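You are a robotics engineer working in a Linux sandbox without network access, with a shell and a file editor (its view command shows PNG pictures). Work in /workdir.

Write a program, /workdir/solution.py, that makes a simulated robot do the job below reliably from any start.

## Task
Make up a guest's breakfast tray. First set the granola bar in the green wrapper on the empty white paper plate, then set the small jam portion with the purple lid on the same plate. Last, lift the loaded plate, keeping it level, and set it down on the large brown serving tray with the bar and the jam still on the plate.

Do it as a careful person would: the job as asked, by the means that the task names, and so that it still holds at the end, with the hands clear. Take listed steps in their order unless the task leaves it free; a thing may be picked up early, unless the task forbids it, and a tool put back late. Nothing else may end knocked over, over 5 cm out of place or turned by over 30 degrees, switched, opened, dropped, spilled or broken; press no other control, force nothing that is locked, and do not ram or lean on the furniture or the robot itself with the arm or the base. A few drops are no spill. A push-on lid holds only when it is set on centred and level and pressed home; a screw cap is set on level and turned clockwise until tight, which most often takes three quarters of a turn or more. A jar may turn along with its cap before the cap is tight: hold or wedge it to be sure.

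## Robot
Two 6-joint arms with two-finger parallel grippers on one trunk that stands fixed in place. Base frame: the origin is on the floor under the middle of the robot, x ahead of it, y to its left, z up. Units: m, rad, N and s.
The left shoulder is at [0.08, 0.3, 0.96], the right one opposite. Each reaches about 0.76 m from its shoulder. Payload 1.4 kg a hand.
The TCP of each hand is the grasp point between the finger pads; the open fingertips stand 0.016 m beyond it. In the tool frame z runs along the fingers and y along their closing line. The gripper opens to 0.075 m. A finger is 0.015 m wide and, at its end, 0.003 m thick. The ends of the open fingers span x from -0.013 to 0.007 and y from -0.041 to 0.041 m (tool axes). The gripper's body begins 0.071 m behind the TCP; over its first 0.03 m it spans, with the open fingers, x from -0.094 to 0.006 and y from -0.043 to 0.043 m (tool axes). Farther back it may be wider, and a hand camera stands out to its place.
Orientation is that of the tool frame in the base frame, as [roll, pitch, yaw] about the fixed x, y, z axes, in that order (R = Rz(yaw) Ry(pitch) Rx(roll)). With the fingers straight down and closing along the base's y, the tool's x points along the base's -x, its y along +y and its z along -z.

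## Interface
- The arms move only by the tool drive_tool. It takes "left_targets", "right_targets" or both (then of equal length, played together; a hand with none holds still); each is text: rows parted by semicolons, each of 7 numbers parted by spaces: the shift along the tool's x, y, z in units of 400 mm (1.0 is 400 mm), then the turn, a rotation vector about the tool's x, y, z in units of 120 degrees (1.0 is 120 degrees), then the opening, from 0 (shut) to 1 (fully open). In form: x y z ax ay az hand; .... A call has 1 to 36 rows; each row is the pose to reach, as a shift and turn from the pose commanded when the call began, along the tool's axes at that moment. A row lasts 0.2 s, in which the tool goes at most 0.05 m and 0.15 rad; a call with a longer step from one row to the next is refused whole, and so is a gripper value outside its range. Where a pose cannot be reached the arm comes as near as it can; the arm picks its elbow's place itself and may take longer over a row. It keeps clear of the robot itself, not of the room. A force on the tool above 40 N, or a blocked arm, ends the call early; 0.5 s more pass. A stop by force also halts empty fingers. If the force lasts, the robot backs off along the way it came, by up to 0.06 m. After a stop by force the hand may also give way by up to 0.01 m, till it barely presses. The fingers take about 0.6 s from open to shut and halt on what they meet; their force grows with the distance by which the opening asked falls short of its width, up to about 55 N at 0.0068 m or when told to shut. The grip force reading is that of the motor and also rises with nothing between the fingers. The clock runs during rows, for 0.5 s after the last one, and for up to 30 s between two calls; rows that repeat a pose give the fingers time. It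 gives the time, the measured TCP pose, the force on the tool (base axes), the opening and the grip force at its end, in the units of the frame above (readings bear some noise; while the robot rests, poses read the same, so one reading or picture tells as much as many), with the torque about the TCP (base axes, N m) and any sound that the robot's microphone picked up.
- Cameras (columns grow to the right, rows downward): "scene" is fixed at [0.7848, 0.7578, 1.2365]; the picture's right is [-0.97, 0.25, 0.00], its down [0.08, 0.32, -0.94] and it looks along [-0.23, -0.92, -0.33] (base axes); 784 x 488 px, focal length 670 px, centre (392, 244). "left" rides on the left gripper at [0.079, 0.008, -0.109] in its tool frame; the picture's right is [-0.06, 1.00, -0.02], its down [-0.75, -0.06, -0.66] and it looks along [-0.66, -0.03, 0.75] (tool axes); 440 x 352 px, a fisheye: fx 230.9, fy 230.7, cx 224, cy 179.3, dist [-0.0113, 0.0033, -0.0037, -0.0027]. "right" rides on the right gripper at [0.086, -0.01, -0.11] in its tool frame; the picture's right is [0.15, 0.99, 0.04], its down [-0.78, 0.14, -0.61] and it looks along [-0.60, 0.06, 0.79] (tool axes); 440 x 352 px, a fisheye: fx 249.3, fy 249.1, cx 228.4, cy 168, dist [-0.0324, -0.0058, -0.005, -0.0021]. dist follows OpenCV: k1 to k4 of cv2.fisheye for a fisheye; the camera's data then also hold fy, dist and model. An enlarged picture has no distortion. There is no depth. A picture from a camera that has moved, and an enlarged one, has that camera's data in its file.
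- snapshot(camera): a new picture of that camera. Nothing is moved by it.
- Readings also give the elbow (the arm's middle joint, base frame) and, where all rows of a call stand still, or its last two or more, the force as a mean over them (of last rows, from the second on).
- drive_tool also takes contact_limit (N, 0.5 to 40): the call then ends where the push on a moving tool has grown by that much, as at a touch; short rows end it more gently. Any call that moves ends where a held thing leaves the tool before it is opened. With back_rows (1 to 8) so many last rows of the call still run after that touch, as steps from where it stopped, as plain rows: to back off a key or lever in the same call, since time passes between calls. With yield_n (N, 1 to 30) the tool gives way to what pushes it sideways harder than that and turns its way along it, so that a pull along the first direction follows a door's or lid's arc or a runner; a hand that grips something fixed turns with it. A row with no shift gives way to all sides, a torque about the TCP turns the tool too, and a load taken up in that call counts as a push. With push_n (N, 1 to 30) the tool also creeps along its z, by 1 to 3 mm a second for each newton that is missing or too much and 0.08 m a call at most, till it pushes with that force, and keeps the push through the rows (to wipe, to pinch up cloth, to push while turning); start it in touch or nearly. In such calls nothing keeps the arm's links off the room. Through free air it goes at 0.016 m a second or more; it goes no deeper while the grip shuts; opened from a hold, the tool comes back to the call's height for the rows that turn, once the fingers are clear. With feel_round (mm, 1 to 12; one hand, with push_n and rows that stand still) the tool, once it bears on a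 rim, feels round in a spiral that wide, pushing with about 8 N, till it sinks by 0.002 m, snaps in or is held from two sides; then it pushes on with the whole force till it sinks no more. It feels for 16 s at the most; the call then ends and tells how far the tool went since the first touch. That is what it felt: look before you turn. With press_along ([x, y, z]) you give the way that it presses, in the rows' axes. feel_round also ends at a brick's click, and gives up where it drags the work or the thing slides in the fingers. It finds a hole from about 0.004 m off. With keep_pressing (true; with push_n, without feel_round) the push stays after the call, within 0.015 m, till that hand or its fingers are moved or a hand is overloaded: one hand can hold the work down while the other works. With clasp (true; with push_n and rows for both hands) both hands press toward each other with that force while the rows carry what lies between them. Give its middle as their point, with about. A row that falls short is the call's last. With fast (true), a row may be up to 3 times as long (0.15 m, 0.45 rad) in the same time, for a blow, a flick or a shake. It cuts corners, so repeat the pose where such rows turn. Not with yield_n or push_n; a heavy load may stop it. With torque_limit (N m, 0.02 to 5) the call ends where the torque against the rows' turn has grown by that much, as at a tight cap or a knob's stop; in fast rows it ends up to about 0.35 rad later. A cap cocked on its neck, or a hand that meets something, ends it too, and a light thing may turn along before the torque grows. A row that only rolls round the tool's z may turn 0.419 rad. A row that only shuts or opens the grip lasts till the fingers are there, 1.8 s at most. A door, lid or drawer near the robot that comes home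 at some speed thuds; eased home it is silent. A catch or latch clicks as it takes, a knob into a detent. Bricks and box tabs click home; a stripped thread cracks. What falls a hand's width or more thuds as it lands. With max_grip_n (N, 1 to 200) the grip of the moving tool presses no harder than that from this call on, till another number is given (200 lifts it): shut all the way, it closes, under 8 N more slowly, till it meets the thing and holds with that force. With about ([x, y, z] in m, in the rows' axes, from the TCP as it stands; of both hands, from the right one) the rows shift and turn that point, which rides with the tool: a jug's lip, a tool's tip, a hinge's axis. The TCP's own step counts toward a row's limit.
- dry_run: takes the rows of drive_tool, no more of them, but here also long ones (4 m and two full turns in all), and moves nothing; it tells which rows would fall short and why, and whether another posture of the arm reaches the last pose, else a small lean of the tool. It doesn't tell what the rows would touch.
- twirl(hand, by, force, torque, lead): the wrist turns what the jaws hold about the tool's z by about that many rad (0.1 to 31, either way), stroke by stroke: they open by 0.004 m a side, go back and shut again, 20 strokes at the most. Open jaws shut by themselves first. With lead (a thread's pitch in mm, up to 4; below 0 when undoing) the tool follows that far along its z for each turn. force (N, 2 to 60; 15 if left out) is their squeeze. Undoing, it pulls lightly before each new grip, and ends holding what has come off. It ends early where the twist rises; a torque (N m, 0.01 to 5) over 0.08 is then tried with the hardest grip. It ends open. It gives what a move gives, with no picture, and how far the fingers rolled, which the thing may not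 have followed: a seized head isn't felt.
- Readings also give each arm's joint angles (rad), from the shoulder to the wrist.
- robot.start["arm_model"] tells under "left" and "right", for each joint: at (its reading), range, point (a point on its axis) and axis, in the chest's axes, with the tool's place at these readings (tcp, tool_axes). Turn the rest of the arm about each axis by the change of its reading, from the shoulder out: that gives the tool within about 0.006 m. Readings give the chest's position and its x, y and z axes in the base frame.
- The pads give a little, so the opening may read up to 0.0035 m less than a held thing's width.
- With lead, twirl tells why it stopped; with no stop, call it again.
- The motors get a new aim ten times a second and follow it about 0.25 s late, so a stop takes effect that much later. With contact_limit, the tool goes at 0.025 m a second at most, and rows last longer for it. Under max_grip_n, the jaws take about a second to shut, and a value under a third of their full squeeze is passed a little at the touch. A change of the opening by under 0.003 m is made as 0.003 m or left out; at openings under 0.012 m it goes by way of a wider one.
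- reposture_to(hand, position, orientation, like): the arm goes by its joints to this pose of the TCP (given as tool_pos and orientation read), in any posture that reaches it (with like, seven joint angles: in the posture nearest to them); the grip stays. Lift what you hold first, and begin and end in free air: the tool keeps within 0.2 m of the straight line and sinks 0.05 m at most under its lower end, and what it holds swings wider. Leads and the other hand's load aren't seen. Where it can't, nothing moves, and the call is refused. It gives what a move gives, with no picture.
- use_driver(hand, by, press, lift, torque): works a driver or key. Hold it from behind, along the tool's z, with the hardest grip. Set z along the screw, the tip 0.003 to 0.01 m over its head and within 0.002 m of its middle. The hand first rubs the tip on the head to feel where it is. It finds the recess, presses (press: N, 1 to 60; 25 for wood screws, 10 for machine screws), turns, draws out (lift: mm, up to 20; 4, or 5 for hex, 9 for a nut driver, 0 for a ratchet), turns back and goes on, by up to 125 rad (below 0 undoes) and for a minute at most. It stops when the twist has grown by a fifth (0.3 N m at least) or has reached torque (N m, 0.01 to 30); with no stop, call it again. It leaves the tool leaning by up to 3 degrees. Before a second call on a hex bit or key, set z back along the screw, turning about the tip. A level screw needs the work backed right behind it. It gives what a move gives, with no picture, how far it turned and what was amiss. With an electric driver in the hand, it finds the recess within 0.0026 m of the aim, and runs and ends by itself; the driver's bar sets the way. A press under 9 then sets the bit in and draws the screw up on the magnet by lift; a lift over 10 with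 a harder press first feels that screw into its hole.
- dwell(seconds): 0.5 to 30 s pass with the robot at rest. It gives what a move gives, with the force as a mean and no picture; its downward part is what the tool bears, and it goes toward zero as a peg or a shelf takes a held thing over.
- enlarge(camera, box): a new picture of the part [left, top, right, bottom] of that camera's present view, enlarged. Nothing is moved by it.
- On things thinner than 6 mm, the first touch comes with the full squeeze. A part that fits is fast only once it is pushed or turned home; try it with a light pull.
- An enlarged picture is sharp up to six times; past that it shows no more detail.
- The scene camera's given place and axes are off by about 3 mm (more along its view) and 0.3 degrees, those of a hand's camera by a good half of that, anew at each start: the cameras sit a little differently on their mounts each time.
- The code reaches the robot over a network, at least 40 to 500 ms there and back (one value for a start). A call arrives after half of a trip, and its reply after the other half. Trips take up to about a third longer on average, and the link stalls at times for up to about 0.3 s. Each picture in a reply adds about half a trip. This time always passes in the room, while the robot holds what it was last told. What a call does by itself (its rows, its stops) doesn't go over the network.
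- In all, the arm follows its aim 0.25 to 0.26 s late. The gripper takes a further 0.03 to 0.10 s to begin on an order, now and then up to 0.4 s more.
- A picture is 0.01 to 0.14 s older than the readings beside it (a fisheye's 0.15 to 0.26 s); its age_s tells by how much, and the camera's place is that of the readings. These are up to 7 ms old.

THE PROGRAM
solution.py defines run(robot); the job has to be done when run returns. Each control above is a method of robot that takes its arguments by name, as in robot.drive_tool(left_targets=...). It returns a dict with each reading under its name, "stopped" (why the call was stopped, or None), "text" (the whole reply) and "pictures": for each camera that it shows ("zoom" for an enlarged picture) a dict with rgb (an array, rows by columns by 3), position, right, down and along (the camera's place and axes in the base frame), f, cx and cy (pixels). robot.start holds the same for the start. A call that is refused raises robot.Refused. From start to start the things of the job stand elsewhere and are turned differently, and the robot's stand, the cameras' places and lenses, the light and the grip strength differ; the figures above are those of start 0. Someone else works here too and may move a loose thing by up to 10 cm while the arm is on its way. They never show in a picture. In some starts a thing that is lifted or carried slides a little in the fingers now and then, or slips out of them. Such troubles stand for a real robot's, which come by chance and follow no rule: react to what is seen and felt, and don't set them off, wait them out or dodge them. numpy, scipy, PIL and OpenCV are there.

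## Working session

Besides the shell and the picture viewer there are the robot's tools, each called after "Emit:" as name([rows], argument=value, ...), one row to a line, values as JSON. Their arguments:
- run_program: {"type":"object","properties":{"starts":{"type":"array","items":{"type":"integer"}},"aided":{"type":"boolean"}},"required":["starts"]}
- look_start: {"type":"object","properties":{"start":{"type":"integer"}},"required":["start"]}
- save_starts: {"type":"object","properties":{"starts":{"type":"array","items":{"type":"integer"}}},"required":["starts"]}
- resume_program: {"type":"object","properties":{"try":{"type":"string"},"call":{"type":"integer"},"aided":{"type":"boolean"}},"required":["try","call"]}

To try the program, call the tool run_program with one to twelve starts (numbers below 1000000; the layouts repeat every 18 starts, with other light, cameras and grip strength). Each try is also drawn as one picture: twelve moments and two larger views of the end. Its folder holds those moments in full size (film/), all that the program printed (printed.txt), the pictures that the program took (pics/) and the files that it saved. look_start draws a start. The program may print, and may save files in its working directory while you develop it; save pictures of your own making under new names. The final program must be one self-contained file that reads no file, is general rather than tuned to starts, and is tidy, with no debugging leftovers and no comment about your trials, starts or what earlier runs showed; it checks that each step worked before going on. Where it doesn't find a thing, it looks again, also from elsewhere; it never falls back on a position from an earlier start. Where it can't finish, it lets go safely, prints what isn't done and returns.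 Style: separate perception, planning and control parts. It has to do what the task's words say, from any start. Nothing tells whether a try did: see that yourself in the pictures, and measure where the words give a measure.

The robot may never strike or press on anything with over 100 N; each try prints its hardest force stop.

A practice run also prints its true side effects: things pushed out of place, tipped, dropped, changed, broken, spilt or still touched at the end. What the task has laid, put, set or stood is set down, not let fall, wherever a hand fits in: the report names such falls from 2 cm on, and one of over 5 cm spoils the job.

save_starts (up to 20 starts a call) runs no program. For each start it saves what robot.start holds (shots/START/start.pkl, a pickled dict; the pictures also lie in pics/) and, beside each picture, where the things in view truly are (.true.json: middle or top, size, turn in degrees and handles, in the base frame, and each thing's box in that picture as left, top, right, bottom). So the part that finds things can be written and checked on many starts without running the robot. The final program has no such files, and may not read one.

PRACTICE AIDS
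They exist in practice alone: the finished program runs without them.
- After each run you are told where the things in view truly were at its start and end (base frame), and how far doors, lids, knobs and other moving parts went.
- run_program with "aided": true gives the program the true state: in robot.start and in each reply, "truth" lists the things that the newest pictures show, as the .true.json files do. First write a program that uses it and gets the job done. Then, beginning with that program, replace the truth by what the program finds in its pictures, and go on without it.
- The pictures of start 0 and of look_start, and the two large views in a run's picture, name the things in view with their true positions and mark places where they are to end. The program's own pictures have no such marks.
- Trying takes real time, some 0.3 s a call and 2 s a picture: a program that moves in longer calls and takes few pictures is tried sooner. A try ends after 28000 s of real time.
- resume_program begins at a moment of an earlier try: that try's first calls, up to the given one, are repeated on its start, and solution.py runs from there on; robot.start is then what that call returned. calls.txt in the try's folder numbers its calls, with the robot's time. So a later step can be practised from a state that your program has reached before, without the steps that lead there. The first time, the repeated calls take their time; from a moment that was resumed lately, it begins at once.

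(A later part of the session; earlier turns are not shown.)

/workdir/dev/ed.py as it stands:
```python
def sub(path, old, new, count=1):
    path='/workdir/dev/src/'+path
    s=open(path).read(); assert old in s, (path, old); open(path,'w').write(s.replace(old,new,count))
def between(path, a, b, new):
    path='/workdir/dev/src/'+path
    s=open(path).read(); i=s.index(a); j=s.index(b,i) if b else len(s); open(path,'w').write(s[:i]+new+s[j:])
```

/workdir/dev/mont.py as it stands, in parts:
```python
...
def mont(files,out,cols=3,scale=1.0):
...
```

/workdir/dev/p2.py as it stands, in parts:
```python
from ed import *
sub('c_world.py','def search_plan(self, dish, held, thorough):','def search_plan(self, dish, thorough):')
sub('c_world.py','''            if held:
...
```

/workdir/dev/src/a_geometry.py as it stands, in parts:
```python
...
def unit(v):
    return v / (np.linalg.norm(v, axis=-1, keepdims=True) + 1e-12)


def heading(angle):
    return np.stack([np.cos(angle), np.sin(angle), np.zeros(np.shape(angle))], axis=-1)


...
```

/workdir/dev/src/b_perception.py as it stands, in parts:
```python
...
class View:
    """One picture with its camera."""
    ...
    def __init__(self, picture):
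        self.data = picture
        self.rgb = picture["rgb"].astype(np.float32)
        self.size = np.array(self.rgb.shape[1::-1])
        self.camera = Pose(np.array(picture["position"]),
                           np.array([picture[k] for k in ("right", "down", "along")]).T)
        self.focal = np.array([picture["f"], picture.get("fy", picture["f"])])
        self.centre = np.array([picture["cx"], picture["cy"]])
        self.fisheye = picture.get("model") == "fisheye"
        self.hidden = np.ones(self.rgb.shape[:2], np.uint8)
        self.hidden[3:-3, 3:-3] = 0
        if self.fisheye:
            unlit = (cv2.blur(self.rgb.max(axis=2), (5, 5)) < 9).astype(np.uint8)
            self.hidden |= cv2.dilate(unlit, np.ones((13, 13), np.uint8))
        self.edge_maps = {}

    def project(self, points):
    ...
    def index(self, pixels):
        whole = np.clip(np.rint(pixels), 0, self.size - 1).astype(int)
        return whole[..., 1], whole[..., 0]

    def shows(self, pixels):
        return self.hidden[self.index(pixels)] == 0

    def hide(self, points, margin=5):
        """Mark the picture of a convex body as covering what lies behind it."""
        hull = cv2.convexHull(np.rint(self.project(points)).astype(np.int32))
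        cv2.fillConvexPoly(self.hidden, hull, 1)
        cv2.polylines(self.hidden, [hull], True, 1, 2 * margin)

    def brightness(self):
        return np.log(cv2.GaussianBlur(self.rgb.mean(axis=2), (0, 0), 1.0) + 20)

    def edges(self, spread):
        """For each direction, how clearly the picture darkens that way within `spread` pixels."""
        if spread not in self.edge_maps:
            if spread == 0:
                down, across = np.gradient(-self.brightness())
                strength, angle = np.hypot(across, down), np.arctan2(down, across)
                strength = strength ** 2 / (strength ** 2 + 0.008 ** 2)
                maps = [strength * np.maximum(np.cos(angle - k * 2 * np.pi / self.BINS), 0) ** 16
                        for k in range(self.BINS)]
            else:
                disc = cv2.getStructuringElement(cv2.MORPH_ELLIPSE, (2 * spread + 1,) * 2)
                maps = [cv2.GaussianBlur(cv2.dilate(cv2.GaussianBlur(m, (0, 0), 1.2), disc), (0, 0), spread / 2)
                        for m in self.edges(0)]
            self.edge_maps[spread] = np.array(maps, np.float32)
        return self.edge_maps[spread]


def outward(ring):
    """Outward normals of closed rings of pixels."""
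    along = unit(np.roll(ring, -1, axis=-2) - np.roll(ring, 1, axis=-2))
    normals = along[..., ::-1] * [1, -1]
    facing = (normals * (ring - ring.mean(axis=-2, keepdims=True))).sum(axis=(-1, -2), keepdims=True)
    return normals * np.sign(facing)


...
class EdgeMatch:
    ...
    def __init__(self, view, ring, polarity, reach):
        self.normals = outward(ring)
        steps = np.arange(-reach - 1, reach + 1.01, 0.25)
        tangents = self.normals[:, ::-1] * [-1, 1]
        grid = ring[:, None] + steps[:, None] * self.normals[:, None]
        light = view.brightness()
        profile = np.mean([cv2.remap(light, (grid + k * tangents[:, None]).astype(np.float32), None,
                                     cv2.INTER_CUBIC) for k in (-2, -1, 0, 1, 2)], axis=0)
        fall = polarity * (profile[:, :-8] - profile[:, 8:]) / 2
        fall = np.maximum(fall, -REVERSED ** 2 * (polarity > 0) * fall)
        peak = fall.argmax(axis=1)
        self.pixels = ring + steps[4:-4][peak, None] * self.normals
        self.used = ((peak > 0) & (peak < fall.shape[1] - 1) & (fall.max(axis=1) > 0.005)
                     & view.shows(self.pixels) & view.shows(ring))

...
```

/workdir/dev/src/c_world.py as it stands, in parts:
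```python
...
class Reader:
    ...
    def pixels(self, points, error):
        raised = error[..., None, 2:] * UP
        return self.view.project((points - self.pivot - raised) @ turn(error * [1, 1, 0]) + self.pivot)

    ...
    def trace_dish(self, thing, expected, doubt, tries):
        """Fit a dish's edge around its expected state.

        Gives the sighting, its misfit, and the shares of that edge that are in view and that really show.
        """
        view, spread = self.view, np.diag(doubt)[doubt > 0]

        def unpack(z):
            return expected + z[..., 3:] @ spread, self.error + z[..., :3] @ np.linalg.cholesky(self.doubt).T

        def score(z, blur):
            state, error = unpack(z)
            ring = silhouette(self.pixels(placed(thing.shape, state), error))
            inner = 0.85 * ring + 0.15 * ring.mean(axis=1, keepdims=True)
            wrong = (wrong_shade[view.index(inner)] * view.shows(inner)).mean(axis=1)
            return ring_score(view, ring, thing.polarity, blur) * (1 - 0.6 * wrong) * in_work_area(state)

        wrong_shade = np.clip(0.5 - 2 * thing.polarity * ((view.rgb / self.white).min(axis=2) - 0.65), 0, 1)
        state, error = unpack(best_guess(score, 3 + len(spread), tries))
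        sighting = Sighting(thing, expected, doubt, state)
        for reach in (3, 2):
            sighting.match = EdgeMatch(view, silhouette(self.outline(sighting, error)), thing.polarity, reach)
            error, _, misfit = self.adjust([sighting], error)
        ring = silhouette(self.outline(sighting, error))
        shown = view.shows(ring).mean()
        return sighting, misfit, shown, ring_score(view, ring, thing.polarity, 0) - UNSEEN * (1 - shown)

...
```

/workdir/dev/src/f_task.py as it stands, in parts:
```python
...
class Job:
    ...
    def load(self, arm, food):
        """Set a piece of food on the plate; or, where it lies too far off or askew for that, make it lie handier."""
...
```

```bash
cd /workdir/dev && cat src/f_task.py src/y_debug.py; cat t10.py x6.py sm.sh nt.sh
```

```text
# ======================================================================================
# The job
# ======================================================================================

ATTEMPTS = 16           # at handling a thing, in the whole job
LOOKS = 7               # on one approach
PINCHED_RIM = 0.0012    # the least opening that the fingers read with the plate between them
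PLATE_LIFT = 0.03


class Unfinished(Exception):
    """A step of the job cannot be done."""


class Job:
    def __init__(self, robot):
        self.robot = robot
        self.world = world = World(robot.start["chest position"][2])
        self.arms = [Arm(robot, side, world) for side in ("left", "right")]
        self.scene = Eye("scene", [0.3 * DEG, 0.3 * DEG, 0.04])
        self.steps = [(world.bar, world.plate), (world.jam, world.plate), (world.plate, world.tray)]
        self.steps_done = 0
        self.last_arm = self.tray_in_scene = None

    def carry_out(self):
        """Work on the first step that is not seen to hold, till all of them are."""
        self.survey()
        attempts = 0
        while self.steps_done < len(self.steps):
            thing, dish = self.steps[self.steps_done]
            arm = self.locate(thing, dish)
            if self.world.lies_on(thing, dish):
                self.steps_done += 1
                continue
            attempts += 1
            if attempts > ATTEMPTS:
                raise Unfinished(f"the {thing.name} does not get onto the {dish.name}")
            trace("==", thing.name, arm.side)  #DBG
            if thing is self.world.plate:
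                self.serve(arm)
            else:
                self.load(arm, thing)
            self.steps_done, self.last_arm = 0, arm
            for arm in self.arms:
                arm.seen.clear()

    def give_up(self):
        """Set down whatever is held, and take the hands away."""
        for arm in self.arms:
            with suppress(self.robot.Refused):
                if arm.holds(PINCHED_RIM):
                    arm.touch_down(arm.pose.shifted(-0.015 * UP))
                    self.draw_out(arm)
                self.stand_back(arm)

    # ---- looking ----

    def look_from_scene(self, wanted, ignored=()):
        view = View(self.robot.snapshot(camera="scene")["pictures"]["scene"])
        return self.world.read(view, self.scene, np.array([*WORK_MIDDLE, self.world.counter]), wanted, ignored)

    def survey(self):
        """A first look from the scene camera. The size of the dishes in it tells how high the counter is."""
        world = self.world
        for thing in self.look_from_scene([world.plate, world.tray]):
            thing.state[Z] -= self.scene.error[2]
        world.counter -= self.scene.error[2]
        self.scene.error[2] = 0

    def watch_tray(self, follow):
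        """Note where the scene camera sees the tray; if asked, follow a move made since that note."""
        world, tray = self.world, self.world.tray
        believed = tray.state.copy()
        now = tray.state if self.look_from_scene([tray], [world.plate, *world.food]) else None
        if not follow:
            self.tray_in_scene = now
        elif now is not None and self.tray_in_scene is not None:
            moved = now - self.tray_in_scene
            trace("tray moved", moved)  #DBG
            if span(moved) > 0.03:
                believed[[X, Y, YAW]] += moved[[X, Y, YAW]]
                self.tray_in_scene = now
        tray.state = believed

    def hand_view(self, arm, grasp=None):
        """A picture from a hand's camera, with the gripper and what it holds marked as being in the way."""
        view = View(self.robot.snapshot(camera=arm.side)["pictures"][arm.side])
        for part in (*finger_points(FINGER, arm.width), PALM):
            view.hide(arm.reading(part))
        if grasp:
            view.hide((arm.reading @ grasp.held)(grasp.corners * [1.1, 1, 1]))
        return view

    def look(self, arm, wanted, ignored=(), grasp=None):
        """Update the world from a hand's camera. Gives the things seen."""
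        arm.eye.age(np.abs(arm.joints - arm.joints_at_last_look).max())
        arm.joints_at_last_look = arm.joints
        return self.world.read(self.hand_view(arm, grasp), arm.eye, arm.reading.p, wanted, ignored)

    def stand_back(self, arm, yaw=0.0):
        """Take an empty hand up to its lookout."""
        lookout = arm.plan.lookout(yaw)
        if arm.pose.distance(lookout) > 0.04:
            arm.rise(self.world.counter + 0.1)
            arm.travel(lookout, RIM_OPENING)

    def find(self, arm, things):
        """Look out for things with one hand, from several places if need be. Tells whether all were seen."""
        for swing in np.array([0, 20, -20, 45, -45]) * DEG:
            missing = things - arm.seen
            if not missing:
                break
            for other in set(self.arms) - {arm}:
                self.stand_back(other)
            places = [thing.place for thing in missing if thing.state is not None] or [np.array([*WORK_MIDDLE, 0])]
            self.stand_back(arm, np.clip(arm.plan.outward(np.mean(places, axis=0)) + swing, -55 * DEG, 55 * DEG))
            beneath = {dish for thing, dish in self.steps if self.world.lies_on(thing, dish)}
            arm.seen |= self.look(arm, missing | beneath)
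        return things <= arm.seen

    def locate(self, thing, dish):
        """Find a thing and the dish that it is to go on. Gives the arm to take it there."""
        pair = {thing, dish}

        def stretch(arm):
            return max((span(t.place - arm.kinematics.base) for t in pair if t.state is not None), default=0)

        checking = self.world.lies_on(thing, dish)
        for arm in sorted(self.arms, key=lambda arm: 0 if checking and arm is self.last_arm else stretch(arm)):
            if self.find(arm, pair):
                nearest = min(self.arms, key=stretch)
                return nearest if not self.world.lies_on(thing, dish) and self.find(nearest, pair) else arm
        unseen = [t.name for t in (thing, dish) if not all(t in arm.seen for arm in self.arms)]
        raise Unfinished("cannot find the " + " or the ".join(unseen))

    # ---- the food ----

    def load(self, arm, food):
        """Set a piece of food on the plate; or, where it lies too far off or askew for that, make it lie handier."""
        grasp = self.close_in(arm, food)
        if grasp is None:
            return
        if grasp.opening == 0:
            self.draw_nearer(arm, food, grasp)
        elif self.pick_up(arm, grasp):
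            trace("== put", food.name)  #DBG
            goal = self.carry_to_plate(arm, food, grasp) if grasp.firm else None
            self.set_down(arm, food, grasp, goal or arm.plan.set_aside(food, grasp))

    def close_in(self, arm, food):
        """Bring the fingers just over a piece of food, under the hand's camera. Gives the grasp, or None."""
        grasp, distance, doubted = arm.plan.approach(food), 1, None
        for _ in range(LOOKS):
            if grasp is None or distance > 2:
                break
            aim = grasp.pose
            stand_off = aim.shifted((0.04 + 0.02 * distance) * UP - 0.045 * distance * aim.R[:, 2] * [1, 1, 0])
            arm.rise(stand_off.p[2] - 0.01)
            arm.move(stand_off, opening=grasp.opening)
            if food not in self.look(arm, [food]):
                distance += 1
                continue
            grasp = arm.plan.approach(food, grasp)
            if grasp is None or span(grasp.pose.p - aim.p) > 0.02 or grasp.pose.distance(aim) > 0.06:
                continue
            hover = grasp.pose.shifted(0.024 * UP)
            arm.move(hover, STEADY, grasp.opening)
            arm.settle(hover, 0.004)
            seen_twice = doubted is not None and span(food.place - doubted) < 0.01
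            if seen_twice or Reader(self.hand_view(arm), arm.eye, arm.reading.p, self.world.counter).still_there(food):
                return grasp
            doubted = food.place.copy()
        return None

    def draw_nearer(self, arm, food, grasp):
        """Slide a piece of food over the counter with the fingertips hooked over it."""
        way = arm.plan.set_aside(food, grasp).p - grasp.pose.p
        arm.touch_down(grasp.pose, press=0.006)
        closeup(self.robot, arm.pose.p, "press")  #DBG
        arm.drive(arm.command.shifted(way), GENTLE)
        arm.drive(arm.command.shifted(0.03 * UP - 0.012 * unit(way)), GENTLE)
        closeup(self.robot, arm.pose.p, "drawn")  #DBG

    def pick_up(self, arm, grasp):
        """Feel down to what the food lies on, grip it lightly and lift it. Tells whether it is held."""
        higher = arm.touch_down(grasp.pose)
        if higher > 0.011:
            return False
        closeup(self.robot, arm.pose.p, "down")  #DBG
        arm.eye.error[2] -= higher
        arm.grip(0, FOOD_GRIP)
        width = grasp.size[1]
        if abs(arm.width - width) < 0.012 and arm.lift(arm.plan.short_of(grasp.pose, grasp, 0)) and arm.holds(width / 2):
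            closeup(self.robot, arm.pose.p, "held")  #DBG
            return True
        arm.grip(grasp.opening)
        return False

    def carry_to_plate(self, arm, food, grasp):
        """Carry held food low to the plate and look where that is now. Gives the pose to set it down, or None."""
        goal = arm.plan.set_down(food, grasp)
        for _ in range(3):
            aim = goal
            if aim is None or not arm.lift(arm.plan.short_of(aim, grasp, 0.045), STEADY):
                break
            self.look(arm, [self.world.plate], [food], grasp)
            goal = arm.plan.set_down(food, grasp, aim)
            if goal and span(goal.p - aim.p) < 0.03:
                break
        return goal

    def set_down(self, arm, food, grasp, goal):
        """Lower held food till it touches, and let go. Does nothing if it has slipped out on the way."""
        if arm.holds(grasp.size[1] / 2) and arm.move(arm.plan.short_of(goal, grasp, 0), STEADY):
            arm.move(goal.shifted(0.02 * UP), GENTLE)
            arm.settle(goal.shifted(0.02 * UP), 0.004)
        if arm.holds(grasp.size[1] / 2):
            arm.touch_down(goal)
            closeup(self.robot, arm.pose.p, "set")  #DBG
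            arm.grip(arm.width + RELEASE)
        food.state[:2] = (arm.pose @ grasp.held).p[:2]

    # ---- the plate ----

    def serve(self, arm):
        """Take the loaded plate by its rim and set it on the tray."""
        self.watch_tray(follow=False)
        grip = self.face_plate(arm)
        if grip:
            self.pinch_rim(arm, *grip)
            if arm.holds(PINCHED_RIM):
                trace("== put plate")  #DBG
                self.put_plate(arm, arm.pose.inverse() @ self.world.plate.pose)
            self.draw_out(arm)

    def face_plate(self, arm):
        """Bring the open fingers down before the plate's rim. Gives the pose for the grip and the way in, or None."""
        world = self.world
        grip, close, doubted = arm.plan.rim_grip(), False, False
        for _ in range(LOOKS):
            if grip is None:
                break
            aim, inward = grip
            stand_off = aim.shifted(0.02 * UP - 0.04 * inward if close else 0.08 * UP - 0.06 * inward)
            arm.rise(stand_off.p[2])
            arm.move(stand_off, STEADY if close else BRISK, RIM_OPENING)
            if world.plate in self.look(arm, [world.plate], ignored=world.food):
                grip = arm.plan.rim_grip(aim.R)
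                steady = grip is not None and span(grip[0].p - aim.p) < 0.015
                if steady and close:
                    return grip
                close, doubted = steady, doubted and steady
            elif not close:
                break
            elif doubted:       # it has just been seen again from higher up, and had not moved
                return grip
            else:
                close, doubted = False, True
        return None

    def pinch_rim(self, arm, pose, inward):
        """Slide the fingers over the rim and shut them, sinking as they do, so that the lower one stays put."""
        arm.move(pose.shifted(0.002 * UP - 0.028 * inward), GENTLE)
        arm.settle(pose.shifted(0.001 * UP - 0.026 * inward), 0.002)
        arm.drive(arm.command.shifted(pose.p - arm.pose.p - 0.003 * UP), GENTLE)
        trace("miss", (arm.pose.p - pose.p) * 1e3)  #DBG
        closeup(self.robot, arm.pose.p + 0.04 * inward, "in")  #DBG
        for opening in (0.018, 0.011, 0.007, 0.0035):
            arm.drive(arm.command.shifted((opening - arm.opening) / 2 * UP), GENTLE, opening, max_grip_n=PLATE_GRIP)
        arm.grip(0, PLATE_GRIP)
        closeup(self.robot, arm.pose.p + 0.04 * inward, "shut")  #DBG

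    def put_plate(self, arm, held):
        """Lift the pinched plate, carry it level and low to the tray, and set it down there.

        `held` is its pose in tool axes.
        """
        source, aim = arm.pose, None
        arm.lift(source.shifted(PLATE_LIFT * UP))
        closeup(self.robot, arm.pose.p, "up")  #DBG
        for _ in range(LOOKS):
            if not arm.holds(PINCHED_RIM):
                break
            held = self.world.read_held_plate(self.hand_view(arm), arm.reading, held)
            trace("held", held.p, held.R[:, 2])  #DBG
            self.watch_tray(follow=True)
            goal = arm.plan.landing(held, aim) or source
            if aim and span(goal.p - aim.p) < 0.02:
                closeup(self.robot, (arm.pose @ held).p, "over", 0.25)  #DBG
                arm.move(goal.shifted(0.016 * UP), GENTLE)
                break
            aim = goal
            arm.move(aim.shifted(PLATE_LIFT * UP), STEADY)
        if arm.holds(PINCHED_RIM):
            arm.touch_down(goal)
        self.world.carry_plate(arm.pose(held.p))
        closeup(self.robot, arm.pose.p, "landed")  #DBG

    def draw_out(self, arm):
        """Open the fingers, raise the wrist over any rim behind them, and draw them back."""
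        tip = arm.command(0.016 * UP)
        along = arm.command.R[:, 2]
        raised = turn(10 * DEG * unit(np.cross(UP, along)))
        arm.grip(arm.width + 0.0185)
        arm.drive(Pose(tip + raised @ (arm.command.p - tip) + 0.004 * UP, raised @ arm.command.R), GENTLE)
        arm.drive(arm.command.shifted(-0.04 * along), GENTLE)
        closeup(self.robot, arm.pose.p, "out")  #DBG


def run(robot):
    job = Job(robot)
    try:
        job.carry_out()
        print("Done: the plate stands on the tray with the granola bar and the jam on it.")
    except (Unfinished, robot.Refused) as trouble:
        job.give_up()
        print(f"Stopped: {trouble}.")
        for thing, dish in job.steps[job.steps_done:]:
            print(f"Not done: the {thing.name} on the {dish.name}.")
import pickle, copy
DEBUG = {"n": 0, "save": True, "ims": [], "lines": []}


def trace(*a):
    line = " ".join(f"{x:.4g}" if isinstance(x, (float, np.floating)) else
                    np.array2string(x, precision=4, suppress_small=True, max_line_width=300) if isinstance(x, np.ndarray) else str(x) for x in a)
    DEBUG["lines"].append(line)
    if DEBUG["save"]:
        with open("notes.txt", "a") as f:
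            print(line, file=f)


def record(world, reader, wanted, ignored, loose):
    im = reader.view.data["rgb"][..., ::-1].copy()
    edge = cv2.morphologyEx(reader.view.hidden, cv2.MORPH_GRADIENT, np.ones((2, 2), np.uint8)) > 0
    im[edge] = (255, 160, 0)
    for s in reader.found:
        px = reader.outline(s, reader.eye.error)
        if s.thing.polarity:
            for u in silhouette(px):
                cv2.circle(im, tuple(int(round(x)) for x in np.clip(u, -999, 2999)), 1, (0, 0, 255), -1)
        else:
            cv2.polylines(im, [cv2.convexHull(np.rint(px).astype(np.int32))], True, (0, 255, 255), 1)
    DEBUG["n"] += 1
    cv2.putText(im, f"{DEBUG['n']} {reader.eye.name}", (4, im.shape[0] - 6), 0, .6, (0, 255, 0), 2)
    trace("LOOK", DEBUG["n"], reader.eye.name, "err", reader.eye.error * [1 / DEG, 1 / DEG, 1e3], "+-", np.sqrt(np.diag(reader.eye.doubt)) * [1 / DEG, 1 / DEG, 1e3],
          *[x for s in reader.found for x in ("|", s.thing.name, (s.state * [1, 1, 1, 1 / DEG, 1, 1 / DEG, 1 / DEG]).round(3))])
    DEBUG["ims"].append(im)
    if DEBUG["save"]:
        cv2.imwrite(f"look{DEBUG['n']:02d}.jpg", im)
        pickle.dump(dict(pic=reader.view.data, hidden=reader.view.hidden, pivot=reader.pivot, before=DEBUG["before"],
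                         after={s.thing.name: s.state for s in reader.found}, error=reader.eye.error,
                         wanted=[t.name for t in wanted], ignored=[t.name for t in ignored], held=loose), open(f"look{DEBUG['n']:02d}.pkl", "wb"))


def tell(robot, tag):
    for t in robot.snapshot(camera="scene").get("truth") or []:
        if t["name"] in ("granola bar", "paper plate", "jam portion"):
            trace("TRUTH", tag, t["name"], t["centre"], "yaw", t["yaw"], "tilt", t["tilt"], t["foot_top_z"])


def closeup(robot, P, name, half=0.16):
    if not robot.start.get("truth"):
        return
    DEBUG["c"] = DEBUG.get("c", 0) + 1
    name = f"{DEBUG['c']:02d}{name}"
    v = View(robot.start["pictures"]["scene"])
    u = v.project(P)
    h = v.focal[0] * half / np.linalg.norm(P - v.camera.p) * np.array([1, .62])
    u = np.clip(u, h, v.size - h)
    r = robot.enlarge(camera="scene", box=[int(x) for x in (*(u - h), *(u + h))])
    cv2.imwrite(f"close_{name}.jpg", r["pictures"]["zoom"]["rgb"][..., ::-1])
    trace("TRUTH", name, *[f"| {t['name'].split()[1][:4]} {t['centre']} y{t['yaw']:.0f} t{t['tilt']}" for t in r.get("truth") or []
                           if t["name"] in ("granola bar", "paper plate", "jam portion", "serving tray")])



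def _read(self, view, eye, *a, _plain=World.read, **k):
    DEBUG["before"] = copy.deepcopy(dict(counter=self.counter, eye=(eye.name, eye.error, eye.doubt),
                                         things={t.name: (t.state, t.scale_doubt) for t in (self.plate, self.tray, *self.food)}))
    return _plain(self, view, eye, *a, **k)


World.read = _read
# plate detector benchmark on saved hand looks
import os; os.environ['OMP_NUM_THREADS']=os.environ['OPENBLAS_NUM_THREADS']='1'
from lib import *
from multiprocessing import Pool
DEBUG['save']=False; cv2.setNumThreads(1)
def restore(D):
    w=World(.96);b=D['before'];w.counter=b['counter']
    for t in (w.plate,w.tray,*w.food):
        s,t.scale_doubt=b['things'][t.name];t.state=None if s is None else s.copy()
    e=Eye(b['eye'][0],[1,1,1]);e.error,e.doubt=b['eye'][1].copy(),b['eye'][2].copy()
    v=View(D['pic']);v.hidden=D['hidden']
    return w,e,v
def cases(dirs):
    for d in dirs:
        k=0
        for f in sorted(glob.glob(d+'/look*.pkl')):
            D=pickle.load(open(f,'rb'))
            if D['held'] or not D['pic'].get('model'): continue
            k+=1
            if k<17: yield f
def one(f):
    D=pickle.load(open(f,'rb'));out=[];wanted='plate' in D['wanted']
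    rng=np.random.default_rng(abs(hash(f[-14:]))%1000 if 0 else int(f[-6:-4]))
    for mode in (0,1):
        w,e,v=restore(D);ref=w.plate.place.copy();DEBUG['lines'].clear()
        if mode: w.plate.state[:3]+=rng.uniform(.05,.1)*heading(rng.uniform(0,7))
        e0=e.error.copy()
        seen=w.read(v,e,D['pivot'],[w.plate] if wanted else [],w.food)
        t=DEBUG['lines'][0].split()
        out.append((round(float(t[2]),2),round(float(t[4]),2),int(1e3*span(w.plate.place-ref)) if seen else None))
        if not mode: im=DEBUG['ims'][-1];cv2.putText(im,f[8:-4],(130,340),0,.6,(0,255,255),2);de=((e.error-e0)*[1/DEG,1/DEG,1e3]).round(1)
        if not wanted: break
    return f[8:-4],wanted,out,de,im
if __name__=='__main__':
    with Pool(2) as p: res=p.map(one,list(cases(sys.argv[1:])),1)
    bad=[]
    for f,wanted,o,de,im in res:
        a=o[0]
        if (wanted and (a[2] is None or a[1]<.55*a[0] or o[1][2] is None or o[1][2]>a[2]+8)) or (a[2] or 0)>20 or abs(de[2])>12: print(f,wanted,o,de);bad.append(im)
    print(len(res),len(bad))
    if bad: mont(bad[:16],'m1.png',4,.85)


_run = run
def run(robot):
    _run(robot)
    for side in ('left','right'):
        for _ in range(2):
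            r=robot.drive_tool(**{side+'_targets':'0 0 0 0 0 0 0; 0 0 0 0 0 0 0'},max_grip_n=7)
            trace('EMPTY',r[side+'_gripper_width'],r[side+'_finger_force'])
#!/bin/bash
# sm.sh rundirs : events only
for d in "$@"; do echo "--- $d"; /workdir/dev/nt.sh $d 230 | grep -E "^(==|hook|aside|REPO)|stopped|reach|TRUTH ..(up|over|set)" | sed -E 's/\| tray.*//; s/lag.*stopped in row/STOP/; s/; the comm.*//' | awk '/^TRUTH ..(up|over)/{split($0,a,"|"); for(i in a) if(a[i]~/plat/) printf "%s%s; ", $2, a[i]; next} /^==/{printf "%s; ", $0; next} {print}'; echo; done
#!/bin/bash
# nt.sh rundir : notes without perception detail
grep -v -E "accept\?|misfit|shown" $1/notes.txt | sed -E 's/granola //g; s/ portion//g; s/ +/ /g; s/\[ /[/g; s/ \]/]/g; s/([^0-9])0\./\1./g' | cut -c1-${2:-220}
```

```bash
cd /workdir/dev && cat lib.py ed.py mont.py; nproc; ls ../runs/016_start23 | head -80; python3 mont.py m1.png 4 0.9 ../runs/016_start23/look{02,06,07,12,13,14,15,16}.jpg
```

```text
import glob,pickle,json,sys,time
for _f in sorted(glob.glob('/workdir/dev/src/*.py')): exec(compile(open(_f).read(),_f,'exec'))
from mont import mont
from kin import truth
np.set_printoptions(suppress=True,linewidth=200,precision=4)
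def tstate(t):
    s=np.array([*t['centre'][:2],t['foot_top_z'][0],np.radians(t['yaw']),1,0,0])
    if 'jam' in t['name']: s[YAW]+=np.pi/2; s[SCALE]=t['size'][1]/.046; s[Z]=t['foot_top_z'][1]-s[SCALE]*JAM_SIZE[2]
    return s
NAMES={'bar':'granola bar','jam':'jam portion','plate':'paper plate','tray':'serving tray'}
def dots(im,uv,col,k=1):
    for u in np.reshape(uv,(-1,2)):
        if abs(u).max()<3000: cv2.circle(im,(int(round((u[0]+.5)*k-.5)),int(round((u[1]+.5)*k-.5))),1 if k>1 else 0,col,-1)
def sub(path, old, new, count=1):
    path='/workdir/dev/src/'+path
    s=open(path).read(); assert old in s, (path, old); open(path,'w').write(s.replace(old,new,count))
def between(path, a, b, new):
    path='/workdir/dev/src/'+path
    s=open(path).read(); i=s.index(a); j=s.index(b,i) if b else len(s); open(path,'w').write(s[:i]+new+s[j:])
import sys,cv2,numpy as np
def mont(files,out,cols=3,scale=1.0):
    ims=[cv2.imread(f) if isinstance(f,str) else f for f in files]
    ims=[cv2.resize(i,None,fx=scale,fy=scale,interpolation=cv2.INTER_AREA) for i in ims]
    h=max(i.shape[0] for i in ims);w=max(i.shape[1] for i in ims)
    rows=(len(ims)+cols-1)//cols
    M=np.zeros((rows*h,cols*w,3),np.uint8)
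    for k,i in enumerate(ims):
        r,c=divmod(k,cols);M[r*h:r*h+i.shape[0],c*w:c*w+i.shape[1]]=i
    cv2.imwrite(out,M)
if __name__=='__main__':
    mont(sys.argv[4:],sys.argv[1],int(sys.argv[2]),float(sys.argv[3]))
2
calls.txt
close_01down.jpg
close_02held.jpg
close_03set.jpg
close_04press.jpg
close_05drawn.jpg
close_06down.jpg
close_07held.jpg
close_08set.jpg
film
film.png
look01.jpg
look01.pkl
look02.jpg
look02.pkl
look03.jpg
look03.pkl
look04.jpg
look04.pkl
look05.jpg
look05.pkl
look06.jpg
look06.pkl
look07.jpg
look07.pkl
look08.jpg
look08.pkl
look09.jpg
look09.pkl
look10.jpg
look10.pkl
look11.jpg
look11.pkl
look12.jpg
look12.pkl
look13.jpg
look13.pkl
look14.jpg
look14.pkl
look15.jpg
look15.pkl
look16.jpg
look16.pkl
look17.jpg
look17.pkl
look18.jpg
look18.pkl
look19.jpg
look19.pkl
look20.jpg
look20.pkl
look21.jpg
look21.pkl
look22.jpg
look22.pkl
look23.jpg
look23.pkl
look24.jpg
look24.pkl
look25.jpg
look25.pkl
look26.jpg
look26.pkl
look27.jpg
look27.pkl
look28.jpg
look28.pkl
look29.jpg
look29.pkl
look30.jpg
look30.pkl
look31.jpg
look31.pkl
look32.jpg
look32.pkl
look33.jpg
look33.pkl
look34.jpg
look34.pkl
look35.jpg
```

View /workdir/dev/m1.png

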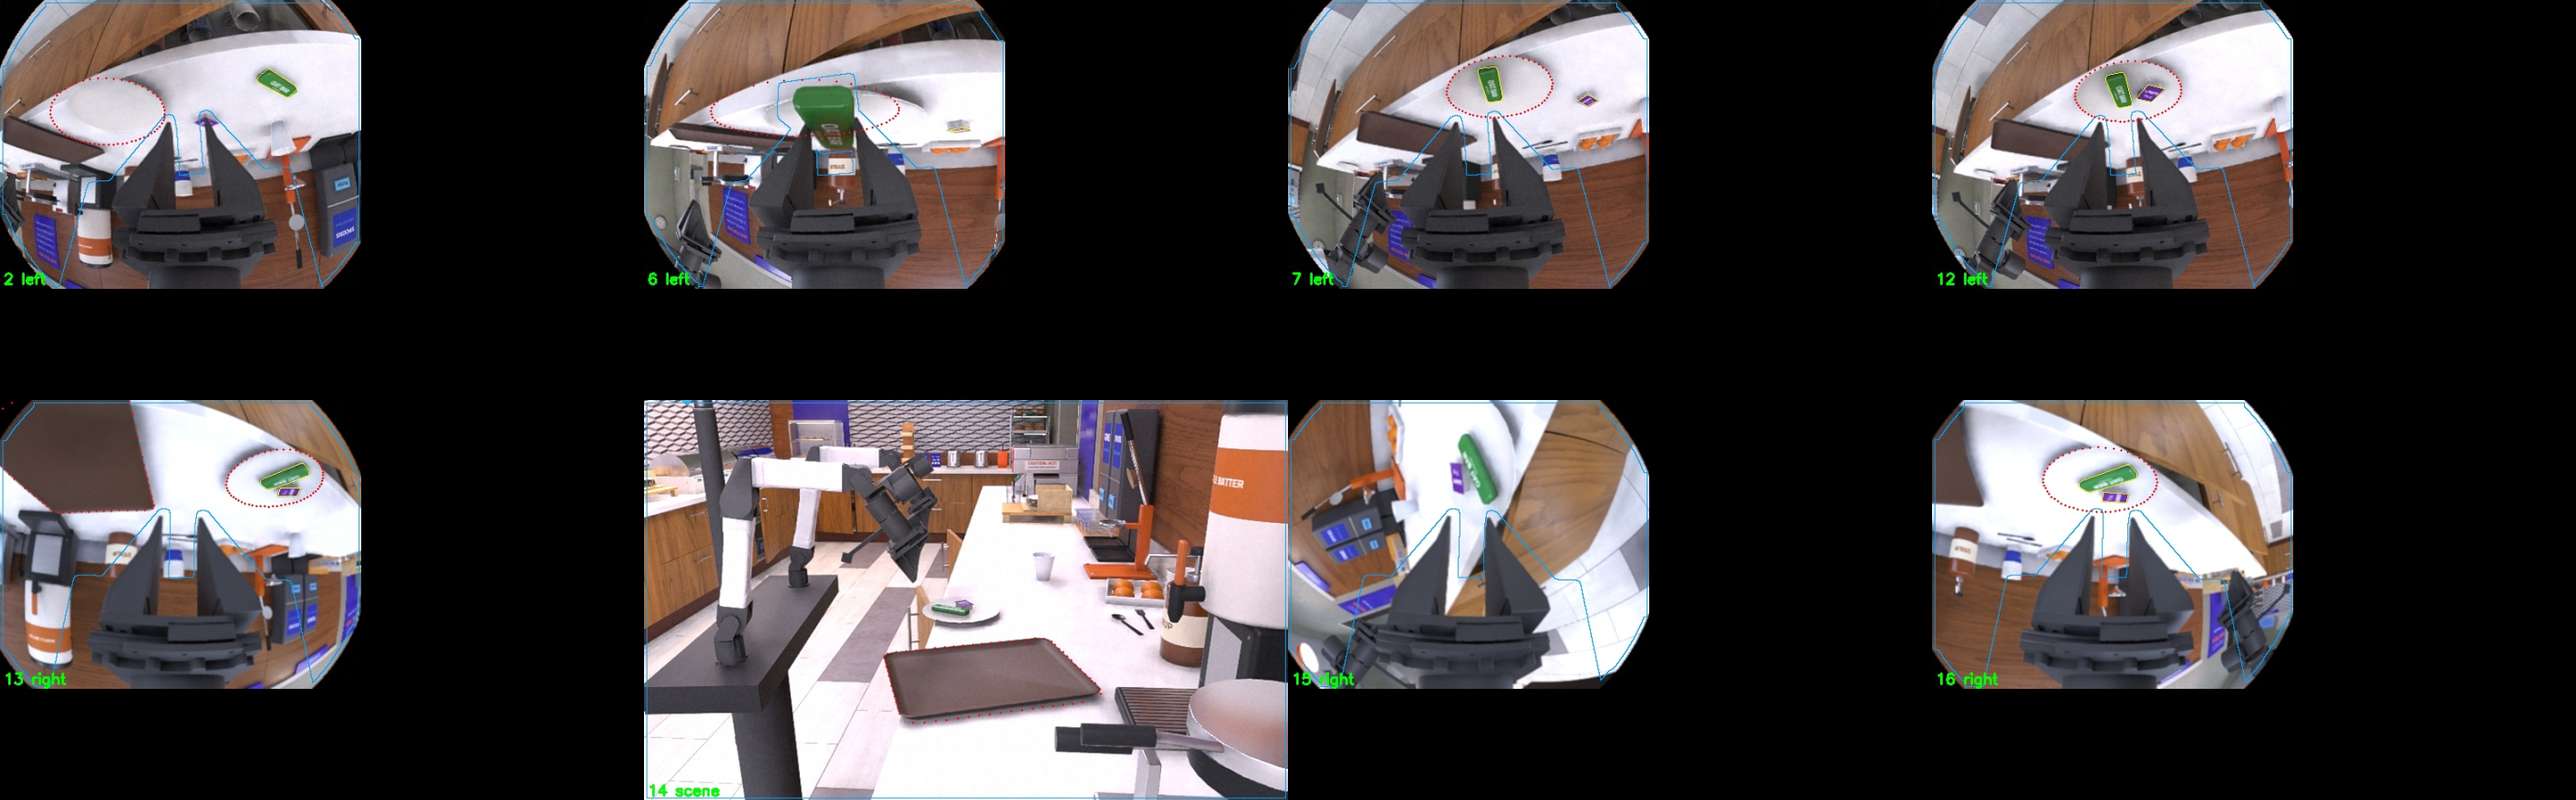

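```bash
cd /workdir/dev && cat > t11.py <<'EOF'
from lib import *
ims=[]
for f in sys.argv[1:]:
    D=pickle.load(open(f,'rb'));v=View(D['pic'])
    g=v.rgb.mean(axis=2)
    a=np.clip((g-190)/(255-190),0,1)*255
    L=v.brightness()
    best=np.zeros_like(L)
    y,x=np.mgrid[-9:10,-9:10]
    gy,gx=np.gradient(L)
    for k in range(12):
        t=k*np.pi/12;c,s=np.cos(t),np.sin(t)
        K=np.exp(-((x*c+y*s)/.5)**2/2-((y*c-x*s)/3.5)**2/2);K/=K.sum()
        best=np.maximum(best,np.abs(cv2.filter2D(gx*c+gy*s,-1,K)))
    row=[a,np.clip(np.hypot(gx,gy)/.012,0,1)*255,np.clip(best/.008,0,1)*255]
    ims+=[cv2.cvtColor(r[:220].astype(np.uint8),cv2.COLOR_GRAY2BGR) for r in row]
mont(ims,'m1.png',3,1.3)
EOF
python3 t11.py ../runs/016_start23/look{02,06,07,15}.pkl
```

```text
(no output)
```

View /workdir/dev/m1.png

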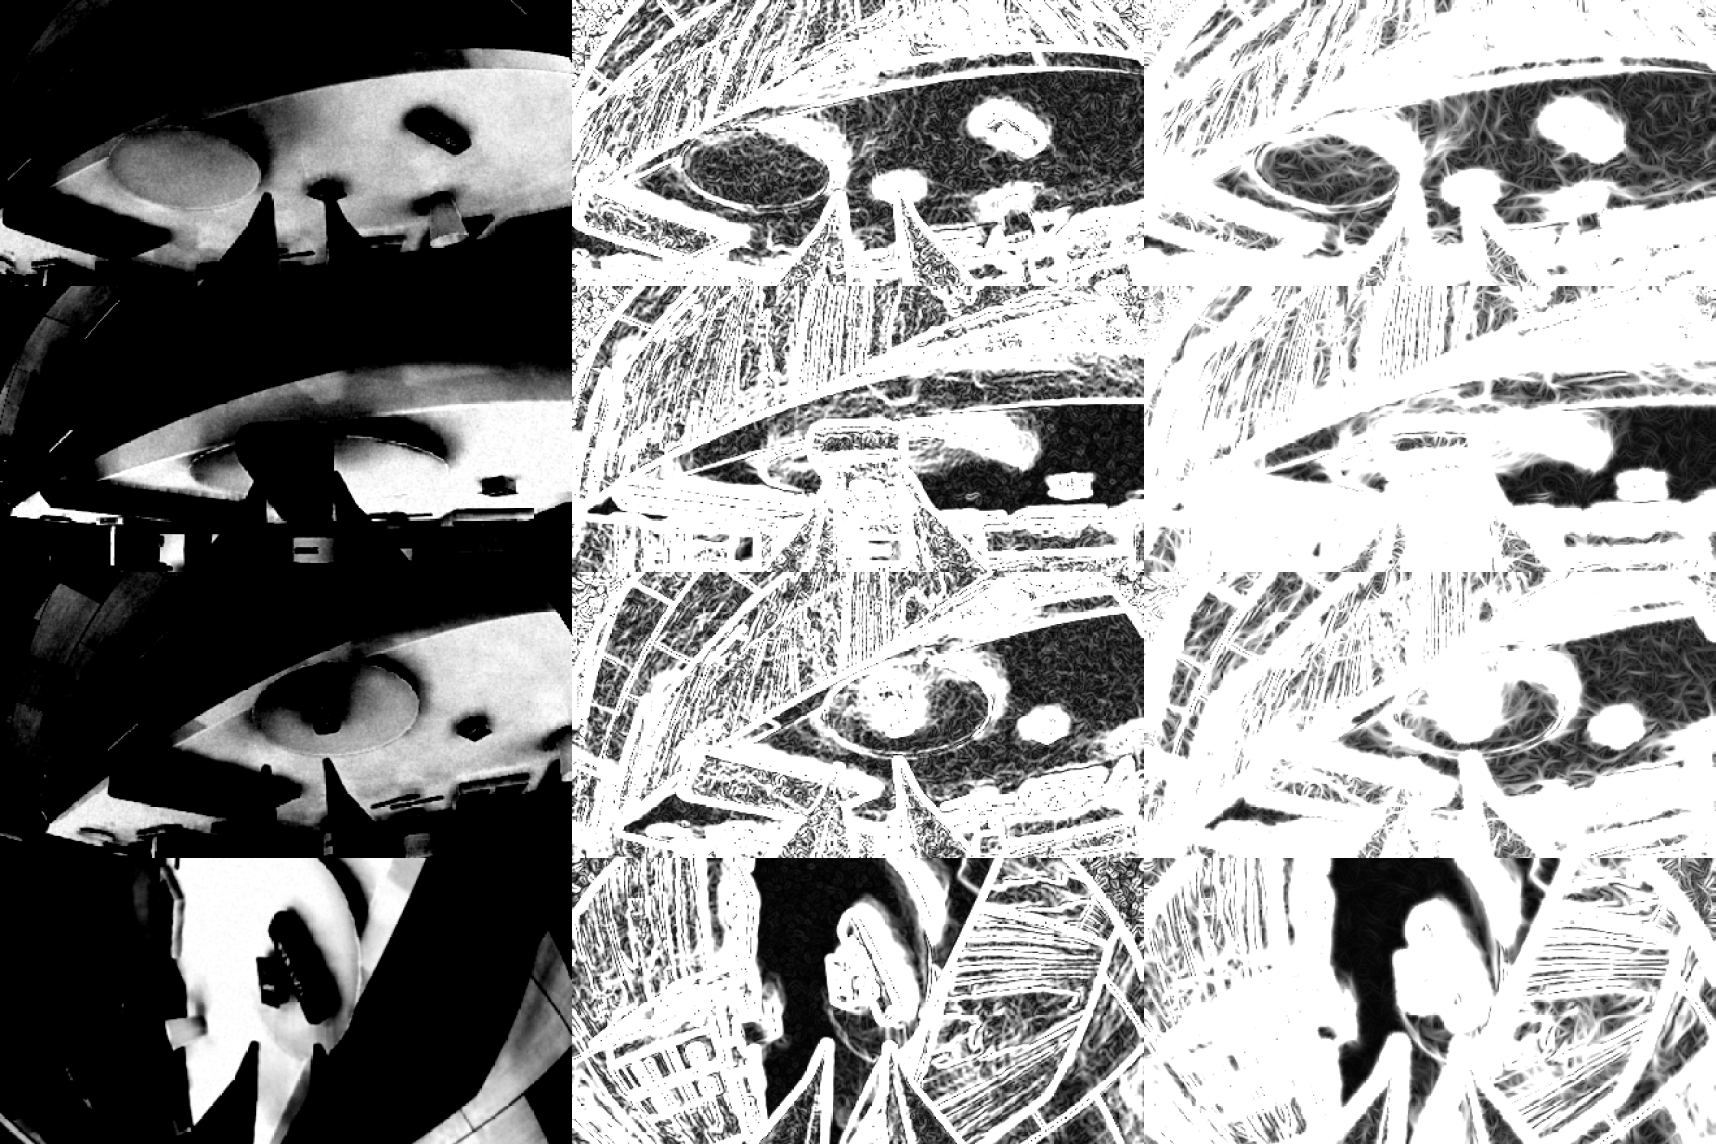

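```bash
cd /workdir/dev && cp -r src src_v1 && cat > e4.py <<'EOF'
from ed import *
between('b_perception.py','    def edges(self, spread):','def outward(ring):','''    def sharp_falls(self, way):
        """How clearly the picture darkens along a direction, and against it, in a sharp step; soft shadows don't count."""
        normal, tangent = heading(way)[:2], heading(way + np.pi / 2)[:2]
        offsets = np.stack(np.meshgrid(*[np.arange(-7, 8)] * 2), axis=-1)
        streak = np.exp(-(offsets @ normal / 0.7) ** 2 - (offsets @ tangent / 4) ** 2)
        fall = np.stack(np.gradient(cv2.filter2D(-self.brightness, -1, streak / streak.sum()))[::-1], axis=-1)
        across = fall @ normal
        step = np.rint(4 * normal[::-1]).astype(int)
        beside = (np.roll(across, step, (0, 1)) + np.roll(across, -step, (0, 1))) / 2
        sharp = np.clip(np.abs(across) - np.sign(across) * beside, 0, np.abs(across))
        clear = sharp ** 2 / (sharp ** 2 + self.faint ** 2) * (unit(fall) @ normal) ** 16
        return clear * (across > 0), clear * (across < 0)

    def edges(self, spread):
        """For each direction, how clearly the picture darkens that way within `spread` pixels."""
        if spread not in self.edge_maps:
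            if spread == 0:
                halves = [self.sharp_falls(k * 2 * np.pi / self.BINS) for k in range(self.BINS // 2)]
                maps = np.concatenate(list(zip(*halves)))
            else:
                disc = cv2.getStructuringElement(cv2.MORPH_ELLIPSE, (2 * spread + 1,) * 2)
                maps = [cv2.GaussianBlur(cv2.dilate(cv2.GaussianBlur(m, (0, 0), 1.2), disc), (0, 0), spread / 2)
                        for m in self.edges(0)]
            self.edge_maps[spread] = np.array(maps, np.float32)
        return self.edge_maps[spread]


''')
between('b_perception.py','    def brightness(self):','    def sharp_falls','')
sub('b_perception.py','''        self.edge_maps = {}
''','''        self.burnt = cv2.erode(cv2.blur(self.rgb.min(axis=2), (3, 3)), np.ones((5, 5), np.uint8)) > 249
        self.brightness = np.log(cv2.GaussianBlur(self.rgb.mean(axis=2), (0, 0), 1.0) + 20)
        self.faint = 0.0035
        self.edge_maps = {}
''')
sub('b_perception.py','''    def hide(self''','''    def shows_edges(self, pixels):
        return self.shows(pixels) & ~self.burnt[self.index(pixels)]

    def hide(self''')
sub('b_perception.py','shown = view.shows(ring)','shown = view.shows_edges(ring)')
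sub('c_world.py','shown = view.shows(ring).mean()','shown = view.shows_edges(ring).mean()')
sub('b_perception.py','''        light = view.brightness()
        profile = np.mean([cv2.remap(light, (grid + k * tangents[:, None]).astype(np.float32), None,
                                     cv2.INTER_CUBIC) for k in (-2, -1, 0, 1, 2)], axis=0)''','''        profile = np.mean([cv2.remap(view.brightness, (grid + k * tangents[:, None]).astype(np.float32), None,
                                     cv2.INTER_CUBIC) for k in range(-3, 4)], axis=0)''')
sub('b_perception.py','fall.max(axis=1) > 0.005','fall.max(axis=1) > view.faint')
EOF
python3 e4.py && cat > t11.py <<'EOF'
from lib import *
ims=[]
for f in sys.argv[1:]:
    D=pickle.load(open(f,'rb'));v=View(D['pic'])
    t=time.time();E=v.edges(0);t=time.time()-t
    g=np.hypot(*np.gradient(v.brightness));br=v.rgb.min(axis=2)>np.quantile(v.rgb.min(axis=2),.8)
    print(f,round(t,2),np.quantile(g[br&~v.burnt],[.25,.5]),v.burnt.mean())
    e=cv2.cvtColor((E.max(axis=0)*255).astype(np.uint8),cv2.COLOR_GRAY2BGR);e[v.burnt]=(120,0,0)
    ims+=[D['pic']['rgb'][:220,:,::-1].copy(),e[:220]]
mont(ims,'m1.png',4,1.1)
EOF
python3 t11.py ../runs/016_start23/look{02,06,07,15}.pkl ../runs/028_start{75,96,62}/look{02,14}.pkl
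```

```text
../runs/016_start23/look02.pkl 0.22 [0.002  0.0034] 6.456611570247934e-06
../runs/016_start23/look06.pkl 0.19 [0.0042 0.0081] 0.0459323347107438
../runs/016_start23/look07.pkl 0.18 [0.0023 0.0044] 0.00046487603305785124
../runs/016_start23/look15.pkl 0.19 [0.0022 0.004 ] 0.08892045454545454
../runs/028_start75/look02.pkl 0.19 [0.002  0.0032] 0.0
../runs/028_start75/look14.pkl 0.2 [0.0033 0.0073] 0.027356663223140495
../runs/028_start96/look02.pkl 0.18 [0.001  0.0017] 0.0
../runs/028_start96/look14.pkl 0.56 [0.0014 0.0026] 0.02107466962194714
../runs/028_start62/look02.pkl 0.19 [0.002  0.0033] 0.0004519628099173554
../runs/028_start62/look14.pkl 0.19 [0.0033 0.0062] 0.0
```

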